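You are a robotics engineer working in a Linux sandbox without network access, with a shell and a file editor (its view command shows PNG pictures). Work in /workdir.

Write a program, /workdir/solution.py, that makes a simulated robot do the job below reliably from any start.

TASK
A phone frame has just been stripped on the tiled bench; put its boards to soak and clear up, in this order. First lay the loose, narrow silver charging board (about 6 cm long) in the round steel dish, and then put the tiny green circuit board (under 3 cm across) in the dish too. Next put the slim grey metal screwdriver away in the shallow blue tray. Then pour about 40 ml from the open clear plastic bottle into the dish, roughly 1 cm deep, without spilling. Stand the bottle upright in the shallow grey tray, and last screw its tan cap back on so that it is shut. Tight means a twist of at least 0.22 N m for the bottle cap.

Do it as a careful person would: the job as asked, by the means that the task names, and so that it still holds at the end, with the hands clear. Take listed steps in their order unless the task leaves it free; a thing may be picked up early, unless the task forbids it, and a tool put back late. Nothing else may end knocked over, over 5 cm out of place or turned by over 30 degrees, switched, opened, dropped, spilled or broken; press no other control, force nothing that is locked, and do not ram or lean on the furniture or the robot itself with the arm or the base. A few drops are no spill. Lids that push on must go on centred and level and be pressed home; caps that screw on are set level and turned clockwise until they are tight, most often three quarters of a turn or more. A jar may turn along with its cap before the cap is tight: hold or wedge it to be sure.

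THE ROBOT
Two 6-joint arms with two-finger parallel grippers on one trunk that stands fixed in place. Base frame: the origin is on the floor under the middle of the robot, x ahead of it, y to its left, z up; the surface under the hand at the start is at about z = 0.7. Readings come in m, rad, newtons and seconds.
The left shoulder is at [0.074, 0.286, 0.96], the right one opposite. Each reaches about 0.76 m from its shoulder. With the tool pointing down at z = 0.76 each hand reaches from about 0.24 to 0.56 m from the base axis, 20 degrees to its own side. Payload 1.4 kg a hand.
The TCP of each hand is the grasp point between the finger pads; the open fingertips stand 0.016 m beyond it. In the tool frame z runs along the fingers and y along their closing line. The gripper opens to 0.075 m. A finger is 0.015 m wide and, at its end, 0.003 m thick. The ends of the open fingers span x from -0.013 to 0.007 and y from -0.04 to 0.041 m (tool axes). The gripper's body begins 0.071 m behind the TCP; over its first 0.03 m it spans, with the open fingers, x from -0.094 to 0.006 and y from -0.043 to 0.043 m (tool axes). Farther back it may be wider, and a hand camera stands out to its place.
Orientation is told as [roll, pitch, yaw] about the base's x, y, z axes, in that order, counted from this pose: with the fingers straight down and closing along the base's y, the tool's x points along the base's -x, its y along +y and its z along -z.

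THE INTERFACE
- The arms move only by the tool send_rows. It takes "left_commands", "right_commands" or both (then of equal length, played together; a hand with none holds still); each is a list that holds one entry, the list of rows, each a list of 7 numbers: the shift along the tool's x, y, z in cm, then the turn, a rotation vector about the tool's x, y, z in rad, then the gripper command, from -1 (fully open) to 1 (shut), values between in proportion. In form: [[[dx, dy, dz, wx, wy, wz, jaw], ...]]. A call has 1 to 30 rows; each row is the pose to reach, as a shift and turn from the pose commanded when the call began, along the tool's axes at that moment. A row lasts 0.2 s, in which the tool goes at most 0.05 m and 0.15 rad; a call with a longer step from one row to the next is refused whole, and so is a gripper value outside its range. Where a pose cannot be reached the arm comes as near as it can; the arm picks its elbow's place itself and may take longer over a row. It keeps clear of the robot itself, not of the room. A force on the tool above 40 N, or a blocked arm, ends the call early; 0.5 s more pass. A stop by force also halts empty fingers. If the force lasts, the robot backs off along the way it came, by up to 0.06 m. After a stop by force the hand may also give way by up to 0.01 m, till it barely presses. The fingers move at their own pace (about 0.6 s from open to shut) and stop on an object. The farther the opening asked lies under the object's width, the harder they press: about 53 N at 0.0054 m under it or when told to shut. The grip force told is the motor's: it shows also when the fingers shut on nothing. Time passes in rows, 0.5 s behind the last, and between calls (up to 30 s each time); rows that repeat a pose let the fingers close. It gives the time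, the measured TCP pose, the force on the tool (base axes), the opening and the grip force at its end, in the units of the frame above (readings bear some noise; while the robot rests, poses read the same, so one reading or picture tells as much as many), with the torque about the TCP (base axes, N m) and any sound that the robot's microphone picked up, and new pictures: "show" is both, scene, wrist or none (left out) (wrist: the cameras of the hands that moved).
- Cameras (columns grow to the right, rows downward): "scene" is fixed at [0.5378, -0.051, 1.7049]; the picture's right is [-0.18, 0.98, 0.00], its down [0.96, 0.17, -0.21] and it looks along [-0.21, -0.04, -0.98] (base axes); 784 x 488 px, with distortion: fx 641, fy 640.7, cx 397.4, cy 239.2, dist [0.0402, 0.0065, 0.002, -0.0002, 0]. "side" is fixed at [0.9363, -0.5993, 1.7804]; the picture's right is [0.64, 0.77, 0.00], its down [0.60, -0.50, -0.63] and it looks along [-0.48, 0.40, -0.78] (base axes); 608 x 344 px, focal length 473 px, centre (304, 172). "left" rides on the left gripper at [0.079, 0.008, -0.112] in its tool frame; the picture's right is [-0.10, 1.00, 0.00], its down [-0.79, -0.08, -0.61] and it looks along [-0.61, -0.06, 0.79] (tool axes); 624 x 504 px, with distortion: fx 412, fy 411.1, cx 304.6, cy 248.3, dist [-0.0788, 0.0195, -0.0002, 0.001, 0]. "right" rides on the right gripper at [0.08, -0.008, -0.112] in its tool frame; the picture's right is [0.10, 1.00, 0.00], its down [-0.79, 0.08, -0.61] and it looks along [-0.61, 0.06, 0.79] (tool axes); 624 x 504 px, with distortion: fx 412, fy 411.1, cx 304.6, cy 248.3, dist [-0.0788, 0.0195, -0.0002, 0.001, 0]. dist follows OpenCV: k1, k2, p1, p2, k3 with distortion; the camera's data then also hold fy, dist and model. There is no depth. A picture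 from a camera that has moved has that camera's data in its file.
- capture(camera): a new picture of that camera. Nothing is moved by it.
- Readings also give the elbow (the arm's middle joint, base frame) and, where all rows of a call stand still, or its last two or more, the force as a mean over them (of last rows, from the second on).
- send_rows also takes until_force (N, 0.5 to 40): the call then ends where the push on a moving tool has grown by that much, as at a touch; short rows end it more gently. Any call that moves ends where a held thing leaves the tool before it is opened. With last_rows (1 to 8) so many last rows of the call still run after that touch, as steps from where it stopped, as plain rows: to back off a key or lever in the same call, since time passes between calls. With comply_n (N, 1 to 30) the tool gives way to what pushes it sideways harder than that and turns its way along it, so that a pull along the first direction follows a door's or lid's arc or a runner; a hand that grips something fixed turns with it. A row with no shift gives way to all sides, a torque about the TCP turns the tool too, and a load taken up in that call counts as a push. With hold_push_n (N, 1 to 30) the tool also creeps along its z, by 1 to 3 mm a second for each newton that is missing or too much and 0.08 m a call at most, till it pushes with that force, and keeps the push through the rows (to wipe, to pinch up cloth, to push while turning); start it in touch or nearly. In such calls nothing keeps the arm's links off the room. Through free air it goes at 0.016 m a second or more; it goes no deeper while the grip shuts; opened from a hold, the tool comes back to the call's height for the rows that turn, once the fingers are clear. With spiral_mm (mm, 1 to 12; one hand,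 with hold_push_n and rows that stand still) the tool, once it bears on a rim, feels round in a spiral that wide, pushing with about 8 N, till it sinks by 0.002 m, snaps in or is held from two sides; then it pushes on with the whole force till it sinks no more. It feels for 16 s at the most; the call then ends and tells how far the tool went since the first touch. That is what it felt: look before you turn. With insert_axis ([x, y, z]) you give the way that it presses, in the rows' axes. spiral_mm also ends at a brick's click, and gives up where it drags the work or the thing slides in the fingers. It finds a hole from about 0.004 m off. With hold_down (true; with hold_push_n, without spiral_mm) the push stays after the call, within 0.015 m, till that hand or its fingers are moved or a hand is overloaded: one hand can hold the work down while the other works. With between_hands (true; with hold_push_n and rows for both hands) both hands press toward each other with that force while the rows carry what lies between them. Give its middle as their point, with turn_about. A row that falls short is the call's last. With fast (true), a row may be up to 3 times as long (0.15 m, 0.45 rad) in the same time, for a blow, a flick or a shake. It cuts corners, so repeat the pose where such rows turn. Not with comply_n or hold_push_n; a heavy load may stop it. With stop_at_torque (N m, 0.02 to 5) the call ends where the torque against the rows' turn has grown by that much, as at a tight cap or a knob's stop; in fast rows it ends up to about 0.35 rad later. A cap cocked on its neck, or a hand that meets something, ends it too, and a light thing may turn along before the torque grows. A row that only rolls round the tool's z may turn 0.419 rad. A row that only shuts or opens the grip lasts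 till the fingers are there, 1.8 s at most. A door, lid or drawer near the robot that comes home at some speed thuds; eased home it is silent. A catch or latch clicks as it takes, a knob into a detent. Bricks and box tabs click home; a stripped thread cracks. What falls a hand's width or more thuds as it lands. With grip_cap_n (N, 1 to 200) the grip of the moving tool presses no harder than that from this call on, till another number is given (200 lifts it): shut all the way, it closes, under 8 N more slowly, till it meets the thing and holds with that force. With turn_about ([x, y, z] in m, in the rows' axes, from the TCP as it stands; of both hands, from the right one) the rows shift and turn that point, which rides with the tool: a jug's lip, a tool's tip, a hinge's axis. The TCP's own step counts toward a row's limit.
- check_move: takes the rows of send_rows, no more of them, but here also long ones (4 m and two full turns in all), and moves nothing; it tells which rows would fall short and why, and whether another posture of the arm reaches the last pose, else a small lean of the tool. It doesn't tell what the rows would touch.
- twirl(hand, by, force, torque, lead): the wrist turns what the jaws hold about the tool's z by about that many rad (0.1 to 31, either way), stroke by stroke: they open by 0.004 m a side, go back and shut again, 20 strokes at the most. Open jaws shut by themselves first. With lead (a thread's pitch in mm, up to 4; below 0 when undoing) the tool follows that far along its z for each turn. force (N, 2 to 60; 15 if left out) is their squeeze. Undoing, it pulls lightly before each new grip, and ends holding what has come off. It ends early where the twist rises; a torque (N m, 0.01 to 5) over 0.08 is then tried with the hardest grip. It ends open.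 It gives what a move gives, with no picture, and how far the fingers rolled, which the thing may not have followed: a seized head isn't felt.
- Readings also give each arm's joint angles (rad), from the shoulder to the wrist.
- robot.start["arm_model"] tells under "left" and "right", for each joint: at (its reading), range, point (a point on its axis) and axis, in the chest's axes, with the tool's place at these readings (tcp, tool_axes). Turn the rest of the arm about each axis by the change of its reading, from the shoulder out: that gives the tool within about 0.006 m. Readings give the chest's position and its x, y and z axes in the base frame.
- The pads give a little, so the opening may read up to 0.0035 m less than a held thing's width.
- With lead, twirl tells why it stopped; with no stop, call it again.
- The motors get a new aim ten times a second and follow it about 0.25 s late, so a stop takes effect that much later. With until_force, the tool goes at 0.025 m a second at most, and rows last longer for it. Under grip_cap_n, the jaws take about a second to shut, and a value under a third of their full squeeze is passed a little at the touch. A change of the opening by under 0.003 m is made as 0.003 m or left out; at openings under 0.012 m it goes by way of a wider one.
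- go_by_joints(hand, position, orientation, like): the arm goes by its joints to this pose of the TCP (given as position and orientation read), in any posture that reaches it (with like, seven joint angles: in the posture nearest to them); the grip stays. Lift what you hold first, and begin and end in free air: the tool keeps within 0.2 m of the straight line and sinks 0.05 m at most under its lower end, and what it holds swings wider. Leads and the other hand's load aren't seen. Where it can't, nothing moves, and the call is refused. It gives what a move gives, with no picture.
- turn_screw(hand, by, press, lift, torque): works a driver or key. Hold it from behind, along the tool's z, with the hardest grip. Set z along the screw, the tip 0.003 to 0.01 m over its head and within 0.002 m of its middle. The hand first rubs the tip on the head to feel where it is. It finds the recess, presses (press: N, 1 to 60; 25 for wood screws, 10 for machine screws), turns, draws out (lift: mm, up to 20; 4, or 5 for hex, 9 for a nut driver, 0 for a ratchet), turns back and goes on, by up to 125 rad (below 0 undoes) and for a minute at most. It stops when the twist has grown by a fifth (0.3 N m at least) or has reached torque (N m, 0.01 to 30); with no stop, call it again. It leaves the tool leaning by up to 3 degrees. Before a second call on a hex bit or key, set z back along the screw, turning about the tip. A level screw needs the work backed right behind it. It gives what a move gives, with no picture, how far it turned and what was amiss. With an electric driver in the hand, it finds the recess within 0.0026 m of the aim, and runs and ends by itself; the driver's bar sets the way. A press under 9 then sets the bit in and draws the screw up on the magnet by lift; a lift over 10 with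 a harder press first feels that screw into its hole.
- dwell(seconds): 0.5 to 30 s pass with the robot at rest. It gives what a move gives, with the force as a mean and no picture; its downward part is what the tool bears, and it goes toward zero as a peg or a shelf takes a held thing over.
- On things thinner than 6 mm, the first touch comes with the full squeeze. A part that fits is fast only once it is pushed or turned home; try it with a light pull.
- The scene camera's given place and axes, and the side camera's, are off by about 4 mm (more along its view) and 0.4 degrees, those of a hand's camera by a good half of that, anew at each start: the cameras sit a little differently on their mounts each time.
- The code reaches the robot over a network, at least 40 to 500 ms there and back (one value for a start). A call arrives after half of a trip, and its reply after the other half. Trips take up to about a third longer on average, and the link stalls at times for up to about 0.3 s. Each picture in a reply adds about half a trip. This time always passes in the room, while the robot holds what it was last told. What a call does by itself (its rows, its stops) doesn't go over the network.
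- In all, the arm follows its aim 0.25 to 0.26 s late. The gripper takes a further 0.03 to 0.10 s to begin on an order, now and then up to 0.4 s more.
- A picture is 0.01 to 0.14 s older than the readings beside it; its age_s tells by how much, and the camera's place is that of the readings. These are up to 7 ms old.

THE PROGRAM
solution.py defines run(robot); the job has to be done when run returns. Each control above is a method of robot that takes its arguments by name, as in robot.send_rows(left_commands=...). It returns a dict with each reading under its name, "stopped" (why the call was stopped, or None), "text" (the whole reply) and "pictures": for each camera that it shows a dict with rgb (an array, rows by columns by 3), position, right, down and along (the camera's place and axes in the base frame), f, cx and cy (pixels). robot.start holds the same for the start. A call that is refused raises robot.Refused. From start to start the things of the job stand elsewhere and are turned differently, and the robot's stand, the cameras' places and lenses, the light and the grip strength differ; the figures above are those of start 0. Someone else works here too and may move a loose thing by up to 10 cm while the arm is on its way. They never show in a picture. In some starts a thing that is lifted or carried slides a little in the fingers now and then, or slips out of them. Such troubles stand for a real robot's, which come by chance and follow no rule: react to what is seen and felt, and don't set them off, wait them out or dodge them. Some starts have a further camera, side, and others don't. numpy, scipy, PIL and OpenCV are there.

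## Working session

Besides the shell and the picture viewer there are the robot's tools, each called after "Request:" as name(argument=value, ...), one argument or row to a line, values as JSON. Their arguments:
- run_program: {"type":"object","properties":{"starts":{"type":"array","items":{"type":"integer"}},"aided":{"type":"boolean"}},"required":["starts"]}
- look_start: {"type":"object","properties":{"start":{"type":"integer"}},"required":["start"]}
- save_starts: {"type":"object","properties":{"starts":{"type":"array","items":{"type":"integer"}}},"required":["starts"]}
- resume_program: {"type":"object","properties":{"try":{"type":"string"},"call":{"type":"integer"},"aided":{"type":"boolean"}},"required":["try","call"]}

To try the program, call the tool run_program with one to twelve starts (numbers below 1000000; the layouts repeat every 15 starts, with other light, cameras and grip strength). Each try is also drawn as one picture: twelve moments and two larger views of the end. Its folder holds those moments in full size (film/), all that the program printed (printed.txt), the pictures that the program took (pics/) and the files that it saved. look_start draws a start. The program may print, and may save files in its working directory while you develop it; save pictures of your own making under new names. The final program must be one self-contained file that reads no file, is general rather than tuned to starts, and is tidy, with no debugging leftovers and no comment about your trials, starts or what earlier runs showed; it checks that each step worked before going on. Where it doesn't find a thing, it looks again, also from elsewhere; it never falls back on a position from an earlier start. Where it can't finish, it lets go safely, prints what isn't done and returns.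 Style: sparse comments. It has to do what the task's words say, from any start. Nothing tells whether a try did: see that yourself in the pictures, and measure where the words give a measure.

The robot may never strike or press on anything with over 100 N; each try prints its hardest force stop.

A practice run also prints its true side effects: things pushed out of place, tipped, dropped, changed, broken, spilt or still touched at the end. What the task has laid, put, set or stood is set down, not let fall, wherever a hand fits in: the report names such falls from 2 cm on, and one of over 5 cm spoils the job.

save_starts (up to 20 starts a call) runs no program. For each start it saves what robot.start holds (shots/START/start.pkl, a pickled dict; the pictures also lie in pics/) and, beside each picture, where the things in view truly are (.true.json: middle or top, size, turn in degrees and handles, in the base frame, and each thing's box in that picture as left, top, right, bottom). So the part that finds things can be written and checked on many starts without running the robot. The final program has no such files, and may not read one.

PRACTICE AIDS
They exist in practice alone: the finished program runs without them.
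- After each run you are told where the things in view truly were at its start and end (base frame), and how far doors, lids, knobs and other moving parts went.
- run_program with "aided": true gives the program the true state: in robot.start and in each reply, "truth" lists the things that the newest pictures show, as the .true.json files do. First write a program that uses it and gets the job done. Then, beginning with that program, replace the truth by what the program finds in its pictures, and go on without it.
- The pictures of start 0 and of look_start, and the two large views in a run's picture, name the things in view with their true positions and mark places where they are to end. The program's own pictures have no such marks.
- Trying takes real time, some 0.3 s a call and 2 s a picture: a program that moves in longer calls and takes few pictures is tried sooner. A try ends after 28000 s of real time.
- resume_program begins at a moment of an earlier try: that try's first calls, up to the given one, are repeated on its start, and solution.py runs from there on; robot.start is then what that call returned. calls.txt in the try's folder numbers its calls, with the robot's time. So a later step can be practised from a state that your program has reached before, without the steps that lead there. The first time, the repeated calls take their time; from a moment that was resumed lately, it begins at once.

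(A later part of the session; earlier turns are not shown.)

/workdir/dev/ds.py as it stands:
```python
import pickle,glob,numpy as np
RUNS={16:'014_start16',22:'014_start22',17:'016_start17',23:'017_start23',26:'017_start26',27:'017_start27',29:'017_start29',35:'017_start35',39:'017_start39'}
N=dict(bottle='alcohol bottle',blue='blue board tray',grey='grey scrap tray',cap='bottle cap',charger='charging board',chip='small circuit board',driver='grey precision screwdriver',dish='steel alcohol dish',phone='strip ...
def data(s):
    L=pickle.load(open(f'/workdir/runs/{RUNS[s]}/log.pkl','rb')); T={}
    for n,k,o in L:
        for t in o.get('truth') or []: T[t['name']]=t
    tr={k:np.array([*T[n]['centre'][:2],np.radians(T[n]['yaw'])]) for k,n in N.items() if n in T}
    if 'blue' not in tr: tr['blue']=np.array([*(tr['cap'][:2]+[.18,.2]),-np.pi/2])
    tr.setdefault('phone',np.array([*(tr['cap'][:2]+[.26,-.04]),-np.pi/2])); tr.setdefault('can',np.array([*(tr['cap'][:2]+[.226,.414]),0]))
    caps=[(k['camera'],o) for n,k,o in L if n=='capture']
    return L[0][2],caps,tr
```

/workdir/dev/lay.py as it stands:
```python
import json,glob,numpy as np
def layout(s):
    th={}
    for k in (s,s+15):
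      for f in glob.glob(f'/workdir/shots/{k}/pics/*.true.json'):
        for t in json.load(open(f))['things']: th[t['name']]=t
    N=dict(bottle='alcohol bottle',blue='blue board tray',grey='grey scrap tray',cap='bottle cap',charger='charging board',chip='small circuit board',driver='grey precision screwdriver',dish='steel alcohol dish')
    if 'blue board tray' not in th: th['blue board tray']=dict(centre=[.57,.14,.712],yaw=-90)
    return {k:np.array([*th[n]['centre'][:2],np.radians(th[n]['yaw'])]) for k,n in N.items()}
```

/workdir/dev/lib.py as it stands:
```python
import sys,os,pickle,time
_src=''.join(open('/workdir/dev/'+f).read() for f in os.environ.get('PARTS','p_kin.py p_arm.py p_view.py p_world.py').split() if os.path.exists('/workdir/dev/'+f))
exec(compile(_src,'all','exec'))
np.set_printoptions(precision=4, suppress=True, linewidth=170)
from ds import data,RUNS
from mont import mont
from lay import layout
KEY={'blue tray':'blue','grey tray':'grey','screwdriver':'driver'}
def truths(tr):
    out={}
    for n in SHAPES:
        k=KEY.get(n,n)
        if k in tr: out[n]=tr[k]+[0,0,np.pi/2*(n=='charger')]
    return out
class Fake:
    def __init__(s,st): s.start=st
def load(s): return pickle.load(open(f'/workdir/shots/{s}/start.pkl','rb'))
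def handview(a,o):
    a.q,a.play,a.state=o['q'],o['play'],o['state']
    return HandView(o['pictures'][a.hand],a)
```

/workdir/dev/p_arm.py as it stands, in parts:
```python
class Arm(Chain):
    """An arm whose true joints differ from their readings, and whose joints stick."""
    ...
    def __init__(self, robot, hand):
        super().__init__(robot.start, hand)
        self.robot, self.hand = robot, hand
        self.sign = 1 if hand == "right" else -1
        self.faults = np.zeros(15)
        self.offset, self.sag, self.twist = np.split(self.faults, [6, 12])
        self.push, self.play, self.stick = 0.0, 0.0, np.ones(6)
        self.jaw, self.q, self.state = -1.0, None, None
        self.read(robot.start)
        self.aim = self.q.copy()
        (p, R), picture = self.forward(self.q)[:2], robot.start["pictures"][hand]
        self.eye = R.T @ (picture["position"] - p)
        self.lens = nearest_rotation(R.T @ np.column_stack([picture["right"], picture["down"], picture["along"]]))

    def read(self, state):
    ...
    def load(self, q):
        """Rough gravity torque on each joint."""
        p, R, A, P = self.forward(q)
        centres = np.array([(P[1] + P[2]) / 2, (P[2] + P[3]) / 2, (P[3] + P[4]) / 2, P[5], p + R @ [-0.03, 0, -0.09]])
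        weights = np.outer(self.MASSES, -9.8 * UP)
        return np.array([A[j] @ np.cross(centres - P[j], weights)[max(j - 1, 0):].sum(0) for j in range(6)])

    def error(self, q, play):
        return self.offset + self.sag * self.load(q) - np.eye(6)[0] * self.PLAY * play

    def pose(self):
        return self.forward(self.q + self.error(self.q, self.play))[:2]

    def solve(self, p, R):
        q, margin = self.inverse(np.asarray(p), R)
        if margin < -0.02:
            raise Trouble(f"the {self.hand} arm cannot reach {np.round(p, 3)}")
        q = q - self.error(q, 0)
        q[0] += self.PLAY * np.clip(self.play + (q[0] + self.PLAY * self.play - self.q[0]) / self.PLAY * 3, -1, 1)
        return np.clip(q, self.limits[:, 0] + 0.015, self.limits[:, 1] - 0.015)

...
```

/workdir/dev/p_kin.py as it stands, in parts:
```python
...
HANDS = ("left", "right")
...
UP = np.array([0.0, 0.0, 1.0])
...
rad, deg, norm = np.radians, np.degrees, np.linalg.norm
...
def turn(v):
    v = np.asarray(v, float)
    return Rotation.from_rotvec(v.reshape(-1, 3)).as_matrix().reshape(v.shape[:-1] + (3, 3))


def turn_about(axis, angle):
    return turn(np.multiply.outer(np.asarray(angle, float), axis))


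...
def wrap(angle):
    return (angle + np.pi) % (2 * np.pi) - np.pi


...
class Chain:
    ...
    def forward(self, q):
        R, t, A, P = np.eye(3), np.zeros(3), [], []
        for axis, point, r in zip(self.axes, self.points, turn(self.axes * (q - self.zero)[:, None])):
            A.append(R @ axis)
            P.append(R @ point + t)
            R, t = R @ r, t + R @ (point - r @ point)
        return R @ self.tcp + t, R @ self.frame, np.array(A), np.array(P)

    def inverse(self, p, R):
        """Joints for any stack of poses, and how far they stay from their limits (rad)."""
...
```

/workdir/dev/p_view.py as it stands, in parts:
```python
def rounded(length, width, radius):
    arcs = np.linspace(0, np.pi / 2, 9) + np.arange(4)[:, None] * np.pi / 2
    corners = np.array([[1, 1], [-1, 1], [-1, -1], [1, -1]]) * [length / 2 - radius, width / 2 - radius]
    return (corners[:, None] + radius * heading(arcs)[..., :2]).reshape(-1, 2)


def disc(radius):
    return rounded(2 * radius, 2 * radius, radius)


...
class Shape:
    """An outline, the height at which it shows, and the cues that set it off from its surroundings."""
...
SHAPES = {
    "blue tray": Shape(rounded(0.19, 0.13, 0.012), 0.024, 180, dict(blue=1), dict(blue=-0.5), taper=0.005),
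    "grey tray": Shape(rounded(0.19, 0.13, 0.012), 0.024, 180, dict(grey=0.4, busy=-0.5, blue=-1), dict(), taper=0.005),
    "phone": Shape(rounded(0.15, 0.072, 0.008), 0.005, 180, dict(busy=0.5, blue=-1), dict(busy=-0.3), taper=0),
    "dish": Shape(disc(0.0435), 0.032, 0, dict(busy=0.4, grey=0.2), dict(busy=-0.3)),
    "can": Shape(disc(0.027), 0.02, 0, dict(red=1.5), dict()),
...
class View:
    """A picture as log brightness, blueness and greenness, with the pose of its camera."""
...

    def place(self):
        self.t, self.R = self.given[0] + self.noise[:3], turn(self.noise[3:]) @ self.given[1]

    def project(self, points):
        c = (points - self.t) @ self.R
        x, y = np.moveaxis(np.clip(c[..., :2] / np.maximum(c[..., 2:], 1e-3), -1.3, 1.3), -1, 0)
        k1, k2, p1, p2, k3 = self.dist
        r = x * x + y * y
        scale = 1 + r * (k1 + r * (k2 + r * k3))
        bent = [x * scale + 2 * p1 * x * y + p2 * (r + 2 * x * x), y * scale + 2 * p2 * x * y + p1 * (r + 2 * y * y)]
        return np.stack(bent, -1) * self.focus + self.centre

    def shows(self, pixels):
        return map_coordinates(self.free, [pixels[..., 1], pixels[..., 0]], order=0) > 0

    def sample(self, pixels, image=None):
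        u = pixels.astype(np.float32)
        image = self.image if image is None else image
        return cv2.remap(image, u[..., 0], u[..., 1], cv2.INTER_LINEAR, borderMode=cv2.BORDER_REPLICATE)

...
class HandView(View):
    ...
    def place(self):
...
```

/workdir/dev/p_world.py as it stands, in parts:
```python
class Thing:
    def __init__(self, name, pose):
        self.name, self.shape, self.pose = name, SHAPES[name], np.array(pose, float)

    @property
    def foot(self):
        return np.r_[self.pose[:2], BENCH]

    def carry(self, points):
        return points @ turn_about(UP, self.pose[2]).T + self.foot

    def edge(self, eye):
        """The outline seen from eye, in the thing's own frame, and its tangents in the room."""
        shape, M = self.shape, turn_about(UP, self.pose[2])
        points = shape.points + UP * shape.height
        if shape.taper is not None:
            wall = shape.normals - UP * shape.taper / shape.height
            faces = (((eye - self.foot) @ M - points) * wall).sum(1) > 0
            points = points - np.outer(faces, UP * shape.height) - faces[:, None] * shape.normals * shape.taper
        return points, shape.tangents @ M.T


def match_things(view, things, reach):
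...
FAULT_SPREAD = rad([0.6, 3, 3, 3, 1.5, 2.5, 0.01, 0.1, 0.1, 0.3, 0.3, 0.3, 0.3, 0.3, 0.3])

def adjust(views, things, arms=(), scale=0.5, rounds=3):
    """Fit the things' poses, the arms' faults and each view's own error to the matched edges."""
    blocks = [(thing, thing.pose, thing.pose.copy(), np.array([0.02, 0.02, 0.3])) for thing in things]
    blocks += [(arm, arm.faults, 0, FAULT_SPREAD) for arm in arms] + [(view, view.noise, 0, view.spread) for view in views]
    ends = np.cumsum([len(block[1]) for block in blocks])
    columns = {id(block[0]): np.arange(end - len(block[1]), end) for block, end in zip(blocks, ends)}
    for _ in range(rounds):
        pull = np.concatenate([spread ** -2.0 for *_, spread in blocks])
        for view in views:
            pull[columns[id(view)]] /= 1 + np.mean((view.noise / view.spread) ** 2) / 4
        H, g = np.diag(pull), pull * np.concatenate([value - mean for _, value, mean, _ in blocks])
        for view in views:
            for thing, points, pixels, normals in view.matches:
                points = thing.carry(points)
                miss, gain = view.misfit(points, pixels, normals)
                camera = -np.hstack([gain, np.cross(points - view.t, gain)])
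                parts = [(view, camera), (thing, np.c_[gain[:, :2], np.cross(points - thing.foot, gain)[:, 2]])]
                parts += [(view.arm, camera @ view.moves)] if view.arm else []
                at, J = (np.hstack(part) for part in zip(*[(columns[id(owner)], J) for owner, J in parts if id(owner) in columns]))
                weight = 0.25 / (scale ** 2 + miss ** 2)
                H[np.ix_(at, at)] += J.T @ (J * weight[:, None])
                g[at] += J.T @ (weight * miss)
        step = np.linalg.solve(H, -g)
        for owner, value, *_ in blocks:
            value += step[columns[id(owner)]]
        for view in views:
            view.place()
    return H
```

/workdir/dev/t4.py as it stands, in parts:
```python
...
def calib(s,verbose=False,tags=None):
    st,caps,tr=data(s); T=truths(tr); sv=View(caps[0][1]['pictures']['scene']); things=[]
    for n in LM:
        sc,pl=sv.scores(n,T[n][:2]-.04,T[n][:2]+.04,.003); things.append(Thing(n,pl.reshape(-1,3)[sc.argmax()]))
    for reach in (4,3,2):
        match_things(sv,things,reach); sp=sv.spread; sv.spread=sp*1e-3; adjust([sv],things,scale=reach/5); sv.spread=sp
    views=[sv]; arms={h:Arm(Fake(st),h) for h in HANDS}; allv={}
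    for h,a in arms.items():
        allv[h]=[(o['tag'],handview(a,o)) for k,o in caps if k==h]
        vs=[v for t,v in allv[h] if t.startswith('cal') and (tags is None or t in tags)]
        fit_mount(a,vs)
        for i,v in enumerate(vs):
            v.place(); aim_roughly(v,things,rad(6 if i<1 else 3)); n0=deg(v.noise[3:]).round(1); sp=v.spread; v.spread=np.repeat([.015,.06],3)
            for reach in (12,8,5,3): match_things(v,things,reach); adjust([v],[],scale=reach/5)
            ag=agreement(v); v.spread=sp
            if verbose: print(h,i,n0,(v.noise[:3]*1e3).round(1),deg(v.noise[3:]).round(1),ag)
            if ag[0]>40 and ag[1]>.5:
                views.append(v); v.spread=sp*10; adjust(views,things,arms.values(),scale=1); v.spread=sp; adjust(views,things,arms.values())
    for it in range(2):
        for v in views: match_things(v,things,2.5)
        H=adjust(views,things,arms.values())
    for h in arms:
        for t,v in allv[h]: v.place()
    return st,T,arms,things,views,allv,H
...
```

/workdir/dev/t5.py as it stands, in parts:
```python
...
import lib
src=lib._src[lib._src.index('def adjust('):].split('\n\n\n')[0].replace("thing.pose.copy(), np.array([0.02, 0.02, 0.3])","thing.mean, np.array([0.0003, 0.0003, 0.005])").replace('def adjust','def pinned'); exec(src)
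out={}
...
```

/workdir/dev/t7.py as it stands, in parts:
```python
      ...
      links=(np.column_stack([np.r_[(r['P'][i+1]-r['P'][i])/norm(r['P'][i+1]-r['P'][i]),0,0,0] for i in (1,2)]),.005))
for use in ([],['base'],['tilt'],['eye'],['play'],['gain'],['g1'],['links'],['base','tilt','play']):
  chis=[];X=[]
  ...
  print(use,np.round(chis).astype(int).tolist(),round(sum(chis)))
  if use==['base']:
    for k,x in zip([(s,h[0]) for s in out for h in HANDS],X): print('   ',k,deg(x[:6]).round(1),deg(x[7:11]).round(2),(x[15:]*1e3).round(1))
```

```bash
cd /workdir/dev; python3 - <<'E'
from lib import *
for s in RUNS:
    st=data(s)[0]; print(s,[ (Arm(Fake(st),h).base*1e3).round(1)[:2].tolist()+[round(Arm(Fake(st),h).shoulder.imag*1e3,1)] for h in HANDS], st['chest position'], st['left_position'], st['right_position'])
E
python3 - <<'E'
s=open('t7.py').read()
s=s.replace("      links=","      spin=(np.vstack([np.cross(r['A'][3:],r['t']-(r['t']-r['R']@[.0794,0,-.1124])).T,r['A'][3:].T]),.05),tw=(r['moves'][:,12:],.05),wt=(np.vstack([np.cross(np.eye(3),r['R']@[.0794,0,-.1124]).T,np.eye(3)]),.05),\n      links=")
s=s.replace("for use in ([],['base'],['tilt'],['eye'],['play'],['gain'],['g1'],['links'],['base','tilt','play']):","for use in (['base'],['spin'],['tw'],['wt'],['base','spin'],['base','eye'],['base','gain'],['base','links']):").replace("if use==['base']","if use==['spin']").replace("(x[15:]*1e3)","(x[15:]*57.3)")
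exec(s)
E
```

```text
16 [[60.2, 299.8, 959.7], [60.0, -300.2, 959.7]] [0.0001, -0.0002, 0.9597] [0.2927, 0.1587, 1.026] [0.301, -0.1409, 0.9676]
22 [[60.1, 300.0, 960.2], [59.9, -300.0, 960.2]] [-0.0, -0.0, 0.9602] [0.2527, 0.1053, 1.0192] [0.3024, -0.1385, 0.9676]
17 [[60.1, 300.1, 959.9], [59.9, -299.9, 959.9]] [-0.0, 0.0001, 0.9599] [0.3193, 0.1008, 0.9699] [0.3478, -0.1844, 0.9676]
23 [[60.0, 299.8, 960.0], [59.8, -300.2, 960.0]] [-0.0001, -0.0002, 0.96] [0.3085, 0.126, 0.9914] [0.266, -0.0663, 0.9672]
26 [[60.2, 300.0, 960.0], [60.0, -300.0, 960.0]] [0.0001, 0.0, 0.96] [0.2643, 0.0678, 0.9887] [0.3486, -0.1871, 0.9676]
27 [[60.1, 300.1, 959.9], [59.9, -299.9, 959.9]] [-0.0, 0.0001, 0.9599] [0.3153, 0.1117, 0.9676] [0.3033, -0.1359, 0.9672]
29 [[60.1, 299.9, 960.1], [60.1, -300.1, 960.1]] [0.0001, -0.0001, 0.9601] [0.2963, 0.1536, 0.9678] [0.3041, -0.1357, 1.0146]
35 [[60.1, 300.0, 960.0], [59.9, -300.0, 960.0]] [-0.0, -0.0, 0.96] [0.3183, 0.0996, 0.9687] [0.3477, -0.1869, 0.9672]
39 [[60.2, 299.8, 959.9], [60.0, -300.2, 959.9]] [0.0001, -0.0002, 0.9599] [0.3228, 0.091, 0.9679] [0.2979, -0.1483, 0.9673]
['base'] [127, 150, 113, 147, 207, 197, 138, 164, 162, 169, 124, 150, 162, 143, 198, 187, 123, 180] 2841
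['spin'] [128, 171, 104, 173, 1042, 193, 379, 211, 390, 167, 256, 162, 206, 152, 385, 236, 114, 255] 4722
    (16, 'l') [-0.1 -0.8  0.7 -0.3 -0.8 -2.5] [ 0.05 -0.1   0.52  0.89] [-0.4 -0.5 -1.1]
    (16, 'r') [ 0.2  2.1 -5.3  2.5  1.8 -1.2] [-0.08  0.6   0.21  0.62] [0.2 0.2 0. ]
    (22, 'l') [-0.2 -0.6 -0.5 -0.1 -0.5 -0.2] [0.04 0.09 0.5  0.38] [-0.2  2.4 -1.7]
    (22, 'r') [ 0.3 -0.2 -0.2  0.1  0.8  1.1] [ 0.05 -0.1   0.76  0.16] [-0.7  0.1 -2. ]
    (17, 'l') [-1.   2.5 -6.1  2.4  0.9 -3.5] [-0.11  0.97  1.63  2.84] [2.5 0.6 3.2]
    (17, 'r') [-0.4 -0.7 -1.4  0.5  0.2  3.8] [0.05 0.26 0.93 1.04] [-0.5 -0.8 -0.3]
    (23, 'l') [ 0.9  1.1 -0.8  0.4  3.  -2.5] [-0.1   0.11 -0.07  1.29] [1.8 0.1 1.4]
    (23, 'r') [ 0.  -0.8  1.7 -0.6 -0.8  1.3] [ 0.05 -0.25  0.65  1.08] [-1.3  0.  -0.5]
    (26, 'l') [-1.8  1.4 -5.5  2.6 -2.6 -0.5] [0.07 0.56 2.05 0.79] [ 1.4  2.7 -1.2]
    (26, 'r') [-0.3  1.  -3.5  1.5 -0.6 -1.1] [-0.03  0.42  0.47  0.8 ] [-0.5 -0.5 -0.4]
    (27, 'l') [-0.   2.5 -1.1  1.5  1.5 -1.4] [-0.16  0.04  0.54  0.79] [ 2.  -0.8  1.2]
    (27, 'r') [ 0.4 -1.5  0.9 -1.  -0.6 -0.7] [ 0.08 -0.08  0.49  0.89] [-0.6  0.6  0.8]
    (29, 'l') [-0.3  1.6 -4.2  1.8 -0.3 -0.9] [-0.04  0.38  0.65  0.63] [-0.4  2.1 -1. ]
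    (29, 'r') [-0.5  0.6 -4.2  1.7 -0.4 -4.2] [-0.01  0.57  0.27  0.61] [ 0.  -0.1 -0. ]
    (35, 'l') [-1.2  2.1 -4.9  2.5 -1.6 -5. ] [-0.04  0.58  1.6   0.87] [0.9 0.8 2.1]
    (35, 'r') [ 0.4 -0.8 -0.1 -0.   0.8  1.7] [ 0.05 -0.01  0.54  1.04] [-1.  -0.8 -1.5]
    (39, 'l') [ 0.3 -0.3 -0.8 -0.   1.   1.6] [0.03 0.14 0.48 0.54] [-0.1  0.4 -1.7]
    (39, 'r') [ 0.5 -1.8  2.1 -1.1 -0.   2.4] [ 0.08 -0.27  0.63  1.32] [-1.5 -0.7 -0.4]
['tw'] [134, 170, 116, 191, 1211, 207, 426, 253, 459, 175, 288, 159, 224, 150, 421, 272, 117, 294] 5268
['wt'] [132, 175, 122, 180, 1048, 196, 298, 220, 413, 177, 277, 170, 202, 154, 401, 249, 119, 289] 4823
['base', 'spin'] [133, 146, 104, 150, 187, 198, 138, 171, 157, 157, 122, 139, 165, 143, 198, 194, 124, 165] 2790
['base', 'eye'] [134, 133, 114, 140, 214, 201, 143, 163, 168, 164, 128, 139, 159, 147, 205, 177, 125, 169] 2822
['base', 'gain'] [134, 164, 122, 161, 189, 200, 148, 171, 164, 173, 123, 166, 170, 164, 199, 201, 130, 192] 2972
['base', 'links'] [132, 151, 116, 150, 210, 203, 144, 169, 158, 172, 122, 154, 164, 148, 201, 193, 126, 183] 2895
```

```bash
cd /workdir/dev; python3 - <<'E'
s=open('p_arm.py').read()
s=s.replace('''        self.faults = np.zeros(15)
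        self.offset, self.sag, self.twist = np.split(self.faults, [6, 12])
''','''        self.faults = np.zeros(18)
        self.offset, self.sag, self.twist, self.stray = np.split(self.faults, [6, 12, 15])
''')
s=s.replace('''        (p, R), picture = self.forward(self.q)[:2], robot.start["pictures"][hand]
''','''        (p, R, A, P), picture = self.forward(self.q), robot.start["pictures"][hand]
        self.home = np.cross(A, p - P).T
''')
s=s.replace('''    def pose(self):
        return self.forward(self.q + self.error(self.q, self.play))[:2]
''','''    @property
    def shift(self):
        """Readings are nearly right about position at the start pose, whatever the offsets."""
        return self.stray - self.home @ self.offset

    def pose(self):
        p, R = self.forward(self.q + self.error(self.q, self.play))[:2]
        return p + self.shift, R
''')
s=s.replace("q, margin = self.inverse(np.asarray(p), R)","q, margin = self.inverse(p - self.shift, R)")
open('p_arm.py','w').write(s)
s=open('p_view.py').read()
i=s.index("    def place(self):\n        if self.arm")
s=s[:i]+'''    def place(self):
        arm = self.arm
        if arm:
            p, R, A, P = arm.forward(self.q + arm.error(self.q, self.play))
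            holder = R @ turn(arm.twist)
            eye, self.axes = holder @ arm.eye, turn(self.noise[3:]) @ holder
            self.t, self.R = p + eye + arm.shift + self.noise[:3], self.axes @ arm.lens
            self.tcp = self.t - self.axes @ arm.eye
            joints, zero = np.vstack([np.cross(A, p + eye - P).T, A.T]), np.zeros((3, 6))
            self.moves = np.hstack([joints - np.vstack([arm.home, zero]), joints * arm.load(self.q),
                                    np.vstack([np.cross(R.T, eye).T, R]), np.eye(6, 3)])
'''
open('p_view.py','w').write(s)
E
sed -i 's/^FAULT_SPREAD = .*/FAULT_SPREAD = np.r_[rad([0.6, 1, 1.5, 3, 1.5, 2.5, 0.01, 0.1, 0.2, 0.5, 0.5, 0.3, 0.3, 0.3, 0.3]), [0.004] * 3]/' p_world.py
sed -i 's/rad(6 if i<1 else 3)/rad(8 if i<1 else 3)/' t4.py
sed -i 's/deg(a.twist).round(2),\*.*/deg(a.twist).round(2),(a.stray*1e3).round(1))/' t5.py
python3 t5.py; sed -i 's/\*15/*18/g; s/i:i+15/i:i+18/; s/(-1,15)/(-1,18)/; s/\[:,12:\]/[:,12:15]/' t6.py; python3 t6.py
```

```text
16 free [[-2.6, 2.5], [-6.6, -0.1], [-3.6, -1.5], [-3.5, 1.2]] scene [-0.1 -0.7 13.4] [ 0.01  0.2  -0.28]
   pin [[-0.2, 1.1, -0.2], [-0.6, -0.7, 0.4], [0.6, -0.5, -0.0], [0.2, 0.1, -0.0]] scene [ 1.7 -1.  10.8] [-0.03  0.03  0.18] noise [0.18 0.34 0.25 0.03 0.02 0.05]
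   l [-0.4 -0.   0.3 -1.3 -1.1 -3.6] [ 0.02 -0.    0.51  0.65] [-0.04  0.06  0.13] [-0.6 -0.3  2.1]
   r [ 0.6  1.3 -0.7  0.7  2.  -0.5] [-0.04  0.16  0.43  0.63] [-0.05  0.18 -0.14] [ 6.5 -3.1  3.9]
22 free [[-5.6, 2.3], [-5.9, -1.7], [-3.6, -0.4], [-4.0, -0.0]] scene [1.9 0.3 1.9] [ 0.07  0.42 -0.15]
   pin [[-0.3, 1.0, -0.1], [-0.7, -0.3, 0.3], [0.6, -0.6, -0.0], [0.3, -0.1, 0.0]] scene [ 2.9 -1.3 -2.2] [ 0.11  0.22 -0.27] noise [0.25 0.33 0.26 0.05 0.02 0.05]
   l [ 0.3 -0.8  0.7 -0.9  1.8 -1.2] [0.04 0.01 0.58 0.66] [-0.29  0.08  0.24] [2.  0.1 1.6]
   r [ 0.1  0.7 -0.9 -1.5  0.9 -0.9] [0.02 0.07 0.73 0.  ] [ 0.06  0.09 -0.03] [3.7 1.  4. ]
17 free [[-6.4, -4.4], [-7.1, -6.9], [-5.4, -6.3], [-6.2, -5.8]] scene [-3.8 -2.7  3.7] [-0.1   0.21  0.07]
   pin [[-0.2, 0.8, -0.1], [-0.5, -0.6, 0.2], [0.7, -0.3, -0.0], [-0.0, 0.1, -0.0]] scene [1.2 2.5 1.2] [-0.08  0.09  0.13] noise [0.34 0.4  0.42 0.06 0.04 0.06]
   l [-0.3 -0.  -0.2  4.9  0.9  0.1] [0.   0.23 0.75 0.58] [0.13 0.28 0.34] [ 7.2 12.   2.4]
   r [-0.4 -0.1 -0.7 -0.3 -0.7  3.6] [0.03 0.14 0.86 0.69] [ 0.12  0.1  -0.16] [4.1 0.1 6.2]
23 free [[-3.7, -4.3], [-4.7, -7.4], [-2.7, -7.4], [-3.2, -6.6]] scene [ 1.4 -1.2  3.9] [-0.34  0.52  0.6 ]
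   pin [[-0.2, 1.2, -0.1], [-0.7, -0.6, 0.1], [0.6, -0.4, -0.0], [0.3, -0.3, -0.0]] scene [ 0.2 -0.6  3.7] [-0.12  0.31  0.58] noise [0.27 0.29 0.3  0.03 0.04 0.04]
   l [ 0.4  0.   1.3  0.7  2.8 -1.6] [0.01 0.02 0.19 0.4 ] [-0.23  0.23  0.15] [5.1 4.6 1.6]
   r [-0.3  1.2 -0.3 -3.  -0.8  0.8] [0.   0.08 0.58 0.15] [-0.08  0.19 -0.02] [0.2 6.5 4.5]
26 free [[-6.6, -0.2], [-7.1, -3.9], [-5.3, -2.2], [-6.3, -2.1]] scene [ 2.2 -3.   3.3] [-0.02  0.   -0.2 ]
   pin [[-0.1, 0.7, -0.2], [-0.5, -0.7, 0.4], [0.6, -0.1, -0.0], [-0.0, 0.0, 0.0]] scene [ 6.   0.3 -0.1] [-0.05 -0.14 -0.25] noise [0.24 0.38 0.33 0.04 0.03 0.03]
   l [-0.7  0.3 -0.8  3.7 -0.1 -0.4] [0.03 0.09 1.31 0.73] [-0.29  0.15  0.1 ] [5.5 7.5 3.3]
   r [-0.2  0.6 -0.8  0.1 -1.1 -1.1] [-0.    0.17  0.58  0.68] [ 0.    0.23 -0.23] [ 3.8 -0.2  5.4]
27 free [[-1.9, -5.1], [-5.9, -7.3], [-2.6, -8.7], [-3.2, -6.8]] scene [-3.6 -1.8  8.7] [-0.09  0.34  0.31]
   pin [[0.1, 1.1, -0.1], [-1.0, -0.8, 0.2], [0.8, -0.3, -0.1], [0.1, -0.2, 0.0]] scene [-2.4  1.7  4.7] [0.08 0.21 0.67] noise [0.17 0.28 0.36 0.04 0.03 0.05]
   l [-0.4 -0.   1.2  2.1  0.3 -0.7] [-0.    0.08  0.41  0.68] [-0.44  0.24  0.26] [5.1 7.6 1. ]
   r [ 0.1  1.1 -1.3 -1.9 -0.   0. ] [-0.02  0.11  0.49 -0.01] [0.47 0.5  0.08] [2.3 3.8 4.1]
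29 free [[-5.5, 4.5], [-5.7, 2.1], [-3.7, 2.5], [-4.5, 2.5]] scene [ 0.1 -2.5 11.5] [-0.09  0.3   0.32]
   pin [[-0.4, 0.9, -0.1], [-0.4, -0.1, 0.0], [0.7, -0.5, -0.0], [0.1, -0.3, -0.0]] scene [ 1.7 -4.3  9.6] [-0.14  0.11  0.31] noise [0.29 0.33 0.31 0.03 0.04 0.03]
   l [ 0.1 -0.3 -0.5  0.8  1.6 -1.3] [0.01 0.05 0.88 0.66] [0.18 0.21 0.19] [3.1 0.7 2.1]
   r [-0.4  0.9 -1.4  0.8 -0.6 -3.9] [-0.01  0.16  0.68  0.61] [-0.01  0.17 -0.13] [ 4.4 -3.8  7. ]
35 free [[-2.6, -5.7], [-6.1, -7.6], [-3.4, -8.0], [-3.5, -6.8]] scene [-0.1  3.3  5.2] [0.11 0.21 0.04]
   pin [[-0.1, 0.9, -0.1], [-0.5, -0.7, 0.1], [0.4, -0.2, -0.1], [0.2, -0.2, 0.0]] scene [0.5 5.7 2.3] [0.35 0.05 0.32] noise [0.24 0.27 0.41 0.06 0.04 0.05]
   l [-0.5  0.1 -0.9  3.5 -1.3 -2.4] [0.02 0.07 1.07 0.6 ] [-0.44 -0.01  0.21] [3.1 8.3 2.6]
   r [-0.1  0.5 -1.4 -1.1  0.  -0. ] [0.01 0.1  0.62 0.69] [0.13 0.11 0.07] [2.5 1.3 4.4]
39 free [[-2.6, -2.5], [-3.2, -6.2], [-1.1, -4.6], [-2.2, -4.9]] scene [-0.2  3.5 -0.1] [0.19 0.27 0.09]
   pin [[-0.1, 1.1, -0.1], [-0.7, -0.7, 0.3], [0.8, -0.1, -0.1], [0.0, -0.4, -0.0]] scene [ 1.2  3.9 -1.2] [ 0.38  0.23 -0.01] noise [0.23 0.35 0.33 0.03 0.02 0.06]
   l [ 0.2  0.4  0.1 -1.   1.4  0.2] [-0.    0.05  0.61  0.59] [0.01 0.06 0.3 ] [ 1.7 -1.5  1.3]
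   r [-0.3  1.2 -1.6 -2.6 -0.7  1.6] [-0.02  0.09  0.72  0.68] [0.06 0.23 0.04] [1.1 6.4 5.1]
['sag'] chi 1.06 1.12
    sag [ 0.    0.26  0.56  1.49 -0.43] [0.05 0.1  0.24 0.29 0.69]
    sd [0.35 0.8  1.11 2.28 1.2  1.75 0.   0.03 0.13 0.31 0.47 0.15 0.24 0.13 0.39 0.17 0.23 0.15]
['sag', 'off'] chi 1.06 1.11
    sag [ 0.    0.28  0.54  1.49 -0.41] [0.05 0.1  0.24 0.29 0.69]
    off [-0.13  0.45 -1.31  0.18  0.24 -0.34] [0.28 0.47 0.69 1.1  0.65 0.97]
    sd [0.35 0.8  1.06 2.29 1.2  1.75 0.   0.03 0.13 0.31 0.48 0.15 0.24 0.13 0.39 0.17 0.23 0.15]
['sag', 'eye'] chi 1.03 1.09
    sag [ 0.02  0.2   0.6   1.04 -0.03] [0.05 0.1  0.24 0.31 0.7 ]
    eye [ 0.7  -0.45 -0.24] [0.16 0.16 0.53]
    sd [0.35 0.81 0.94 2.33 1.2  1.72 0.   0.03 0.12 0.32 0.4  0.15 0.26 0.13 0.25 0.17 0.23 0.13]
['sag', 'base'] chi 1.02 1.1
    sag [ 0.    0.46  0.39  1.45 -0.38] [0.05 0.11 0.24 0.29 0.69]
    base [ 9.88 -2.47 10.43] [2.1  1.97 2.14]
    sd [0.35 0.83 0.87 2.29 1.2  1.76 0.   0.03 0.11 0.29 0.48 0.15 0.24 0.13 0.41 0.17 0.23 0.12]
['sag', 'eye', 'base', 'links', 'twist', 'off', 'play'] chi 0.96 1.05
    sag [-0.01  0.5   0.34  1.04  0.95] [0.05 0.11 0.25 0.32 0.73]
    eye [ 0.69 -0.22  0.34] [0.17 0.93 0.55]
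    base [11.96 -3.29 10.46] [2.28 2.23 2.29]
    links [ 0.63 -1.63] [0.37 0.42]
    twist [-0.14  0.1   0.2 ] [0.14 0.14 1.2 ]
    off [-0.08  0.57 -2.58  0.41  0.26 -0.35] [0.28 0.49 0.72 1.1  0.65 1.27]
    play [0.05] [0.01]
    sd [0.35 0.76 0.77 2.35 1.2  1.75 0.   0.03 0.12 0.28 0.38 0.14 0.2  0.12 0.26 0.19 0.22 0.12]
[[-0.2, -0.3, 0.7, -1.1, -1.4, -3.2], [0.8, 1.2, -0.3, 0.3, 1.8, -0.1], [0.3, -1.5, 0.3, -0.6, 1.5, -0.6], [0.2, 0.4, 0.4, -1.7, 0.7, -0.6], [-0.2, -0.4, -1.2, 5.4, 0.6, 0.9], [-0.3, -0.3, -0.3, -0.6, -1.0, 4.4], [0.6, -0.8, 0.4, 1.2, 2.5, -1.1], [-0.2, 0.9, 0.3, -3.0, -1.1, 1.0], [-0.7, 0.2, -1.4, 3.5, -0.3, -0.0], [-0.1, 0.1, -1.7, 0.6, -1.4, -0.6], [-0.3, -1.1, 0.5, 3.0, 0.0, -0.0], [0.1, 0.8, 0.0, -2.5, -0.3, 0.4], [0.2, -0.6, -1.3, 1.2, 1.4, -0.9], [-0.3, 0.7, -1.3, 0.7, -0.8, -3.6], [-0.4, -0.5, -0.7, 3.8, -1.5, -2.0], [0.0, 0.4, -1.0, -1.3, -0.1, 0.1], [0.4, 0.1, 0.0, -0.9, 1.2, 1.0], [-0.2, 1.3, -1.1, -3.1, -0.9, 1.9]]
```

```bash
cd /workdir/dev; python3 - <<'E'
s=open('p_world.py').read()
import re
s=re.sub(r'FAULT_SPREAD = .*','USUAL_FAULTS = np.r_[rad([0, 0, 0, 0, 0, 0, 0, 0, 0.1, 0.65, 0.65, 0, 0, 0, 0]), 0, 0, 0]\nFAULT_SPREAD = np.r_[rad([0.5, 0.8, 1, 3, 1.5, 2.5, 0.01, 0.04, 0.1, 0.3, 0.4, 0.2, 0.3, 0.3, 0.3]), [0.006] * 3]',s)
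s=s.replace('(arm, arm.faults, 0, FAULT_SPREAD)','(arm, arm.faults, USUAL_FAULTS, FAULT_SPREAD)')
open('p_world.py','w').write(s)
E
cat > t8.py <<'E'
from t4 import *
import lib
src=lib._src[lib._src.index('def adjust('):].split('\n\n\n')[0].replace("thing.pose.copy(), np.array([0.02, 0.02, 0.3])","thing.mean, np.array([0.0003, 0.0003, 0.005])").replace('def adjust','def pinned')
exec(src)
src=src.replace('def pinned','def reduced').replace("    ends =","    blocks += [(SH, np.zeros(18), 0, np.full(18, 1e3))]\n    ends =").replace("                at, J =","                parts.append((SH, shapecols(thing, local, gain)))\n                at, J =").replace("                points = thing.carry(points)","                local = points; points = thing.carry(points)")
src=src[:src.index('        step =')]+"        K=np.linalg.solve(H[:-18,:-18],H[:-18,-18:]); return H[-18:,-18:]-H[-18:,:-18]@K, g[-18:]-K.T@g[:-18]\n"
exec(src); SH=object()
def shapecols(t,local,gain):
    sh=t.shape; k=norm(local[:,None,:2]-sh.points[None,:,:2],axis=2).argmin(1); n=sh.normals[k]; gn=(gain*(n@turn_about(UP,t.pose[2]).T)).sum(1); top=local[:,2]>1e-4
    J=np.zeros((len(k),18)); i={'blue tray':0,'grey tray':0,'phone':6,'dish':12}[t.name]
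    J[:,i]=gn; J[:,i+1]=gn*(n[:,0]**2-n[:,1]**2)*(t.name!='dish'); J[:,i+2]=gain[:,2]*top; J[:,i+3]=gn*~top; J[:,i+4]=gn*abs(n[:,0]*n[:,1])*2*(t.name!='dish'); J[:,i+5]=gn*(t.name=='grey tray')
    return J
HH=np.eye(18)/.003**2; gg=0
for s in RUNS:
    st,T,arms,things,views,allv,H=calib(s)
    for t in things:
        t.mean=t.pose.copy(); t.mean[:2]=T[t.name][:2]
        if t.name!='dish': t.mean[2]+=wrap(2*(T[t.name][2]-t.pose[2]))/2
    pinned(views,things,arms.values(),rounds=8)
    for v in views[1:]: match_things(v,things,2.5)
    views[0].matches=[]
    pinned(views,things,arms.values(),rounds=3)
    h,g=reduced(views,things,arms.values()); HH=HH+h; gg=gg+g
    print(s,(np.array([t.pose-t.mean for t in things])[:,:2]*1e3).round(1).tolist(),[(a.stray*1e3).round(1) for a in arms.values()])
print('cols: size, long-short, height, base, corner, grey'); print((-np.linalg.solve(HH,gg)*1e3).reshape(3,6).round(2)); print((np.sqrt(np.diag(np.linalg.inv(HH)))*1e3).reshape(3,6).round(2))
E
python3 t8.py
```

```text
16 [[-0.2, 1.1], [-0.6, -0.7], [0.6, -0.4], [0.2, 0.0]] [array([ 0.3, -0.9,  3.3]), array([ 5.8, -3.4,  3.9])]
22 [[-0.3, 0.9], [-0.6, -0.2], [0.5, -0.6], [0.3, -0.1]] [array([ 3. , -1.3,  2.8]), array([4.1, 1.5, 4.2])]
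17 [[-0.2, 0.7], [-0.5, -0.6], [0.6, -0.2], [0.0, 0.1]] [array([ 6.3, 12.8,  1.3]), array([4.6, 0.3, 6.5])]
23 [[-0.2, 1.2], [-0.8, -0.6], [0.6, -0.3], [0.3, -0.4]] [array([6.1, 3.7, 3.9]), array([0.8, 6.8, 5.2])]
26 [[-0.1, 0.7], [-0.5, -0.6], [0.6, -0.0], [0.0, -0.1]] [array([5.9, 7.8, 3.5]), array([ 3.7, -0.2,  5.3])]
27 [[0.1, 1.1], [-1.0, -0.8], [0.8, -0.2], [0.1, -0.2]] [array([5.3, 7.5, 2.1]), array([2.3, 3.8, 4.4])]
29 [[-0.4, 0.9], [-0.3, -0.1], [0.7, -0.5], [0.1, -0.3]] [array([4.1, 0. , 3.2]), array([ 3.9, -4.1,  6.9])]
35 [[-0.1, 0.8], [-0.6, -0.6], [0.4, -0.1], [0.2, -0.2]] [array([3.6, 7.8, 2.9]), array([2.7, 1.5, 4.7])]
39 [[-0.2, 1.1], [-0.8, -0.6], [0.9, -0.1], [0.1, -0.4]] [array([ 2.4, -2. ,  2.4]), array([1.3, 6.6, 5.6])]
cols: size, long-short, height, base, corner, grey
[[-0.36 -0.05 -0.61  0.51  0.03 -0.24]
 [-0.22 -0.07 -0.6  -0.09 -0.67 -0.  ]
 [-0.18 -0.   -0.25 -0.   -0.   -0.  ]]
[[0.04 0.02 0.09 0.06 0.06 0.04]
 [0.08 0.03 0.11 0.12 0.14 3.  ]
 [0.03 3.   0.09 3.   3.   3.  ]]
```

```bash
cd /workdir/dev; python3 - <<'E'
s=open('p_view.py').read()
s=s.replace('"blue tray": Shape(rounded(0.19, 0.13, 0.012), 0.024,','"blue tray": Shape(rounded(0.1892, 0.1294, 0.012), 0.0234,').replace('"grey tray": Shape(rounded(0.19, 0.13, 0.012), 0.024,','"grey tray": Shape(rounded(0.1887, 0.1289, 0.012), 0.0234,').replace('taper=0.005','taper=0.0045')
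s=s.replace('rounded(0.15, 0.072, 0.008), 0.005','rounded(0.1494, 0.0717, 0.0096), 0.0044').replace('disc(0.0435), 0.032','disc(0.0433), 0.0318')
open('p_view.py','w').write(s)
E
python3 t8.py | tail -12
```

```text
26 [[0.0, 0.5], [-0.1, -0.1], [-0.1, -0.1], [0.1, -0.2]] [array([7.1, 7.2, 4. ]), array([ 2.8, -1.3,  2. ])]
27 [[0.1, 0.7], [-0.6, -0.5], [0.3, -0.0], [0.1, -0.2]] [array([5.8, 7.1, 1.2]), array([2. , 3.3, 2.4])]
29 [[-0.4, 0.4], [-0.1, 0.3], [0.3, -0.3], [0.1, -0.4]] [array([ 4.9, -0.7,  2.4]), array([ 3.4, -4.1,  4. ])]
35 [[-0.0, 0.3], [-0.2, -0.2], [-0.1, 0.0], [0.3, -0.2]] [array([4.3, 7.4, 2. ]), array([2.2, 1.3, 2.5])]
39 [[-0.1, 0.6], [-0.4, -0.2], [0.3, -0.0], [0.1, -0.4]] [array([ 3.1, -2.5,  1.9]), array([1.3, 6.7, 3.7])]
cols: size, long-short, height, base, corner, grey
[[-0.16 -0.01 -0.05  0.17  0.12 -0.09]
 [-0.01 -0.02 -0.23 -0.18 -0.17 -0.  ]
 [-0.06 -0.    0.13 -0.   -0.   -0.  ]]
[[0.04 0.01 0.09 0.06 0.05 0.04]
 [0.08 0.03 0.11 0.11 0.09 3.  ]
 [0.03 3.   0.08 3.   3.   3.  ]]
```

```bash
cd /workdir/dev; sed -i 's/rounded(0.1892, 0.1294, 0.012)/rounded(0.1889, 0.1291, 0.012)/; s/rounded(0.1887, 0.1289, 0.012)/rounded(0.1883, 0.1285, 0.012)/; s/taper=0.0045/taper=0.0043/g' p_view.py
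cat > t9.py <<'E'
from t4 import *
import lib
src=lib._src[lib._src.index('def adjust('):].split('\n\n\n')[0].replace("thing.pose.copy(), np.array([0.02, 0.02, 0.3])","thing.mean, np.array([0.0003, 0.0003, 0.005])").replace('def adjust','def pinned')
exec(src); C={}
for s in RUNS:
    st,T,arms,things,views,allv,H=calib(s)
    for t in things:
        t.mean=t.pose.copy(); t.mean[:2]=T[t.name][:2]
        if t.name!='dish': t.mean[2]+=wrap(2*(T[t.name][2]-t.pose[2]))/2
    pinned(views,things,arms.values(),rounds=8)
    for v in views: match_things(v,things,2.5)
    pinned(views,things,arms.values(),rounds=3)
    C[s]=dict(scene=views[0].noise,faults={h:a.faults for h,a in arms.items()},eye={h:a.eye for h,a in arms.items()},noise={(h,t):v.noise for h in allv for t,v in allv[h]},things={t.name:t.pose for t in things})
pickle.dump(C,open('calib.pkl','wb'))
E
python3 t9.py
cat >> lib.py <<'E'
def cached(s):
    C=pickle.load(open('/workdir/dev/calib.pkl','rb'))[s]; st,caps,tr=data(s); T=truths(tr); T.update(C['things']); arms={h:Arm(Fake(st),h) for h in HANDS}; V={}
    for h,a in arms.items(): a.faults[:]=C['faults'][h]; a.eye=C['eye'][h]
    for k,o in caps:
        if k in HANDS: v=handview(arms[k],o); v.noise[:]=C['noise'][k,o['tag']]; key=k[0]+o['tag']
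        else:
            v=View(o['pictures'][k]); key=k+'2'*(k in V)
            if k=='scene': v.noise[:]=C['scene']
        v.place(); v.rgb=o['pictures'][k]['rgb']; V[key]=v
    return T,arms,V
def patch(v,pose,z,half,step):
    a=np.arange(-half[0],half[0]+1e-9,step); b=np.arange(half[1],-half[1]-1e-9,-step); x,y=np.meshgrid(a,b)
    P=np.dstack([x,y,0*x])@turn_about(UP,pose[2]).T+[pose[0],pose[1],z]; u=v.project(P); return v.sample(u,v.rgb[...,::-1].copy()),v.shows(u)
E
cat > t10.py <<'E'
from lib import *
rows={n:[] for n in('chip','charger','screwdriver','cap')}
for s in RUNS:
    T,arms,V=cached(s)
    for n,key,z,half in(('chip','lchip',.701,(.02,.02)),('charger','lcharger',.702,(.04,.012)),('screwdriver','ldriver',.704,(.056,.008)),('cap','rcap',.722,(.02,.02))):
        if key not in V: continue
        im,ok=patch(V[key],T[n],z,half,.0002); h,w=im.shape[:2]
        im[::25,:,2]=np.minimum(im[::25,:,2].astype(int)+50,255); im[:,w//2%25::25,2]=np.minimum(im[:,w//2%25::25,2].astype(int)+50,255); cv2.drawMarker(im,(w//2,h//2),(255,255,0),0,14); rows[n].append(im)
def pad(im): return np.pad(im,[(0,2),(0,1810-im.shape[1]),(0,0)])
out=[pad(np.hstack(rows['chip'])),pad(np.hstack(rows['cap']))]+[pad(np.hstack(rows['charger'][i:i+4])) for i in (0,4)]+[pad(np.hstack(rows['screwdriver'][i:i+3])) for i in (0,3,6)]
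cv2.imwrite('/workdir/v/m.png',np.vstack(out))
E
python3 t10.py
```

```text
(no output)
```

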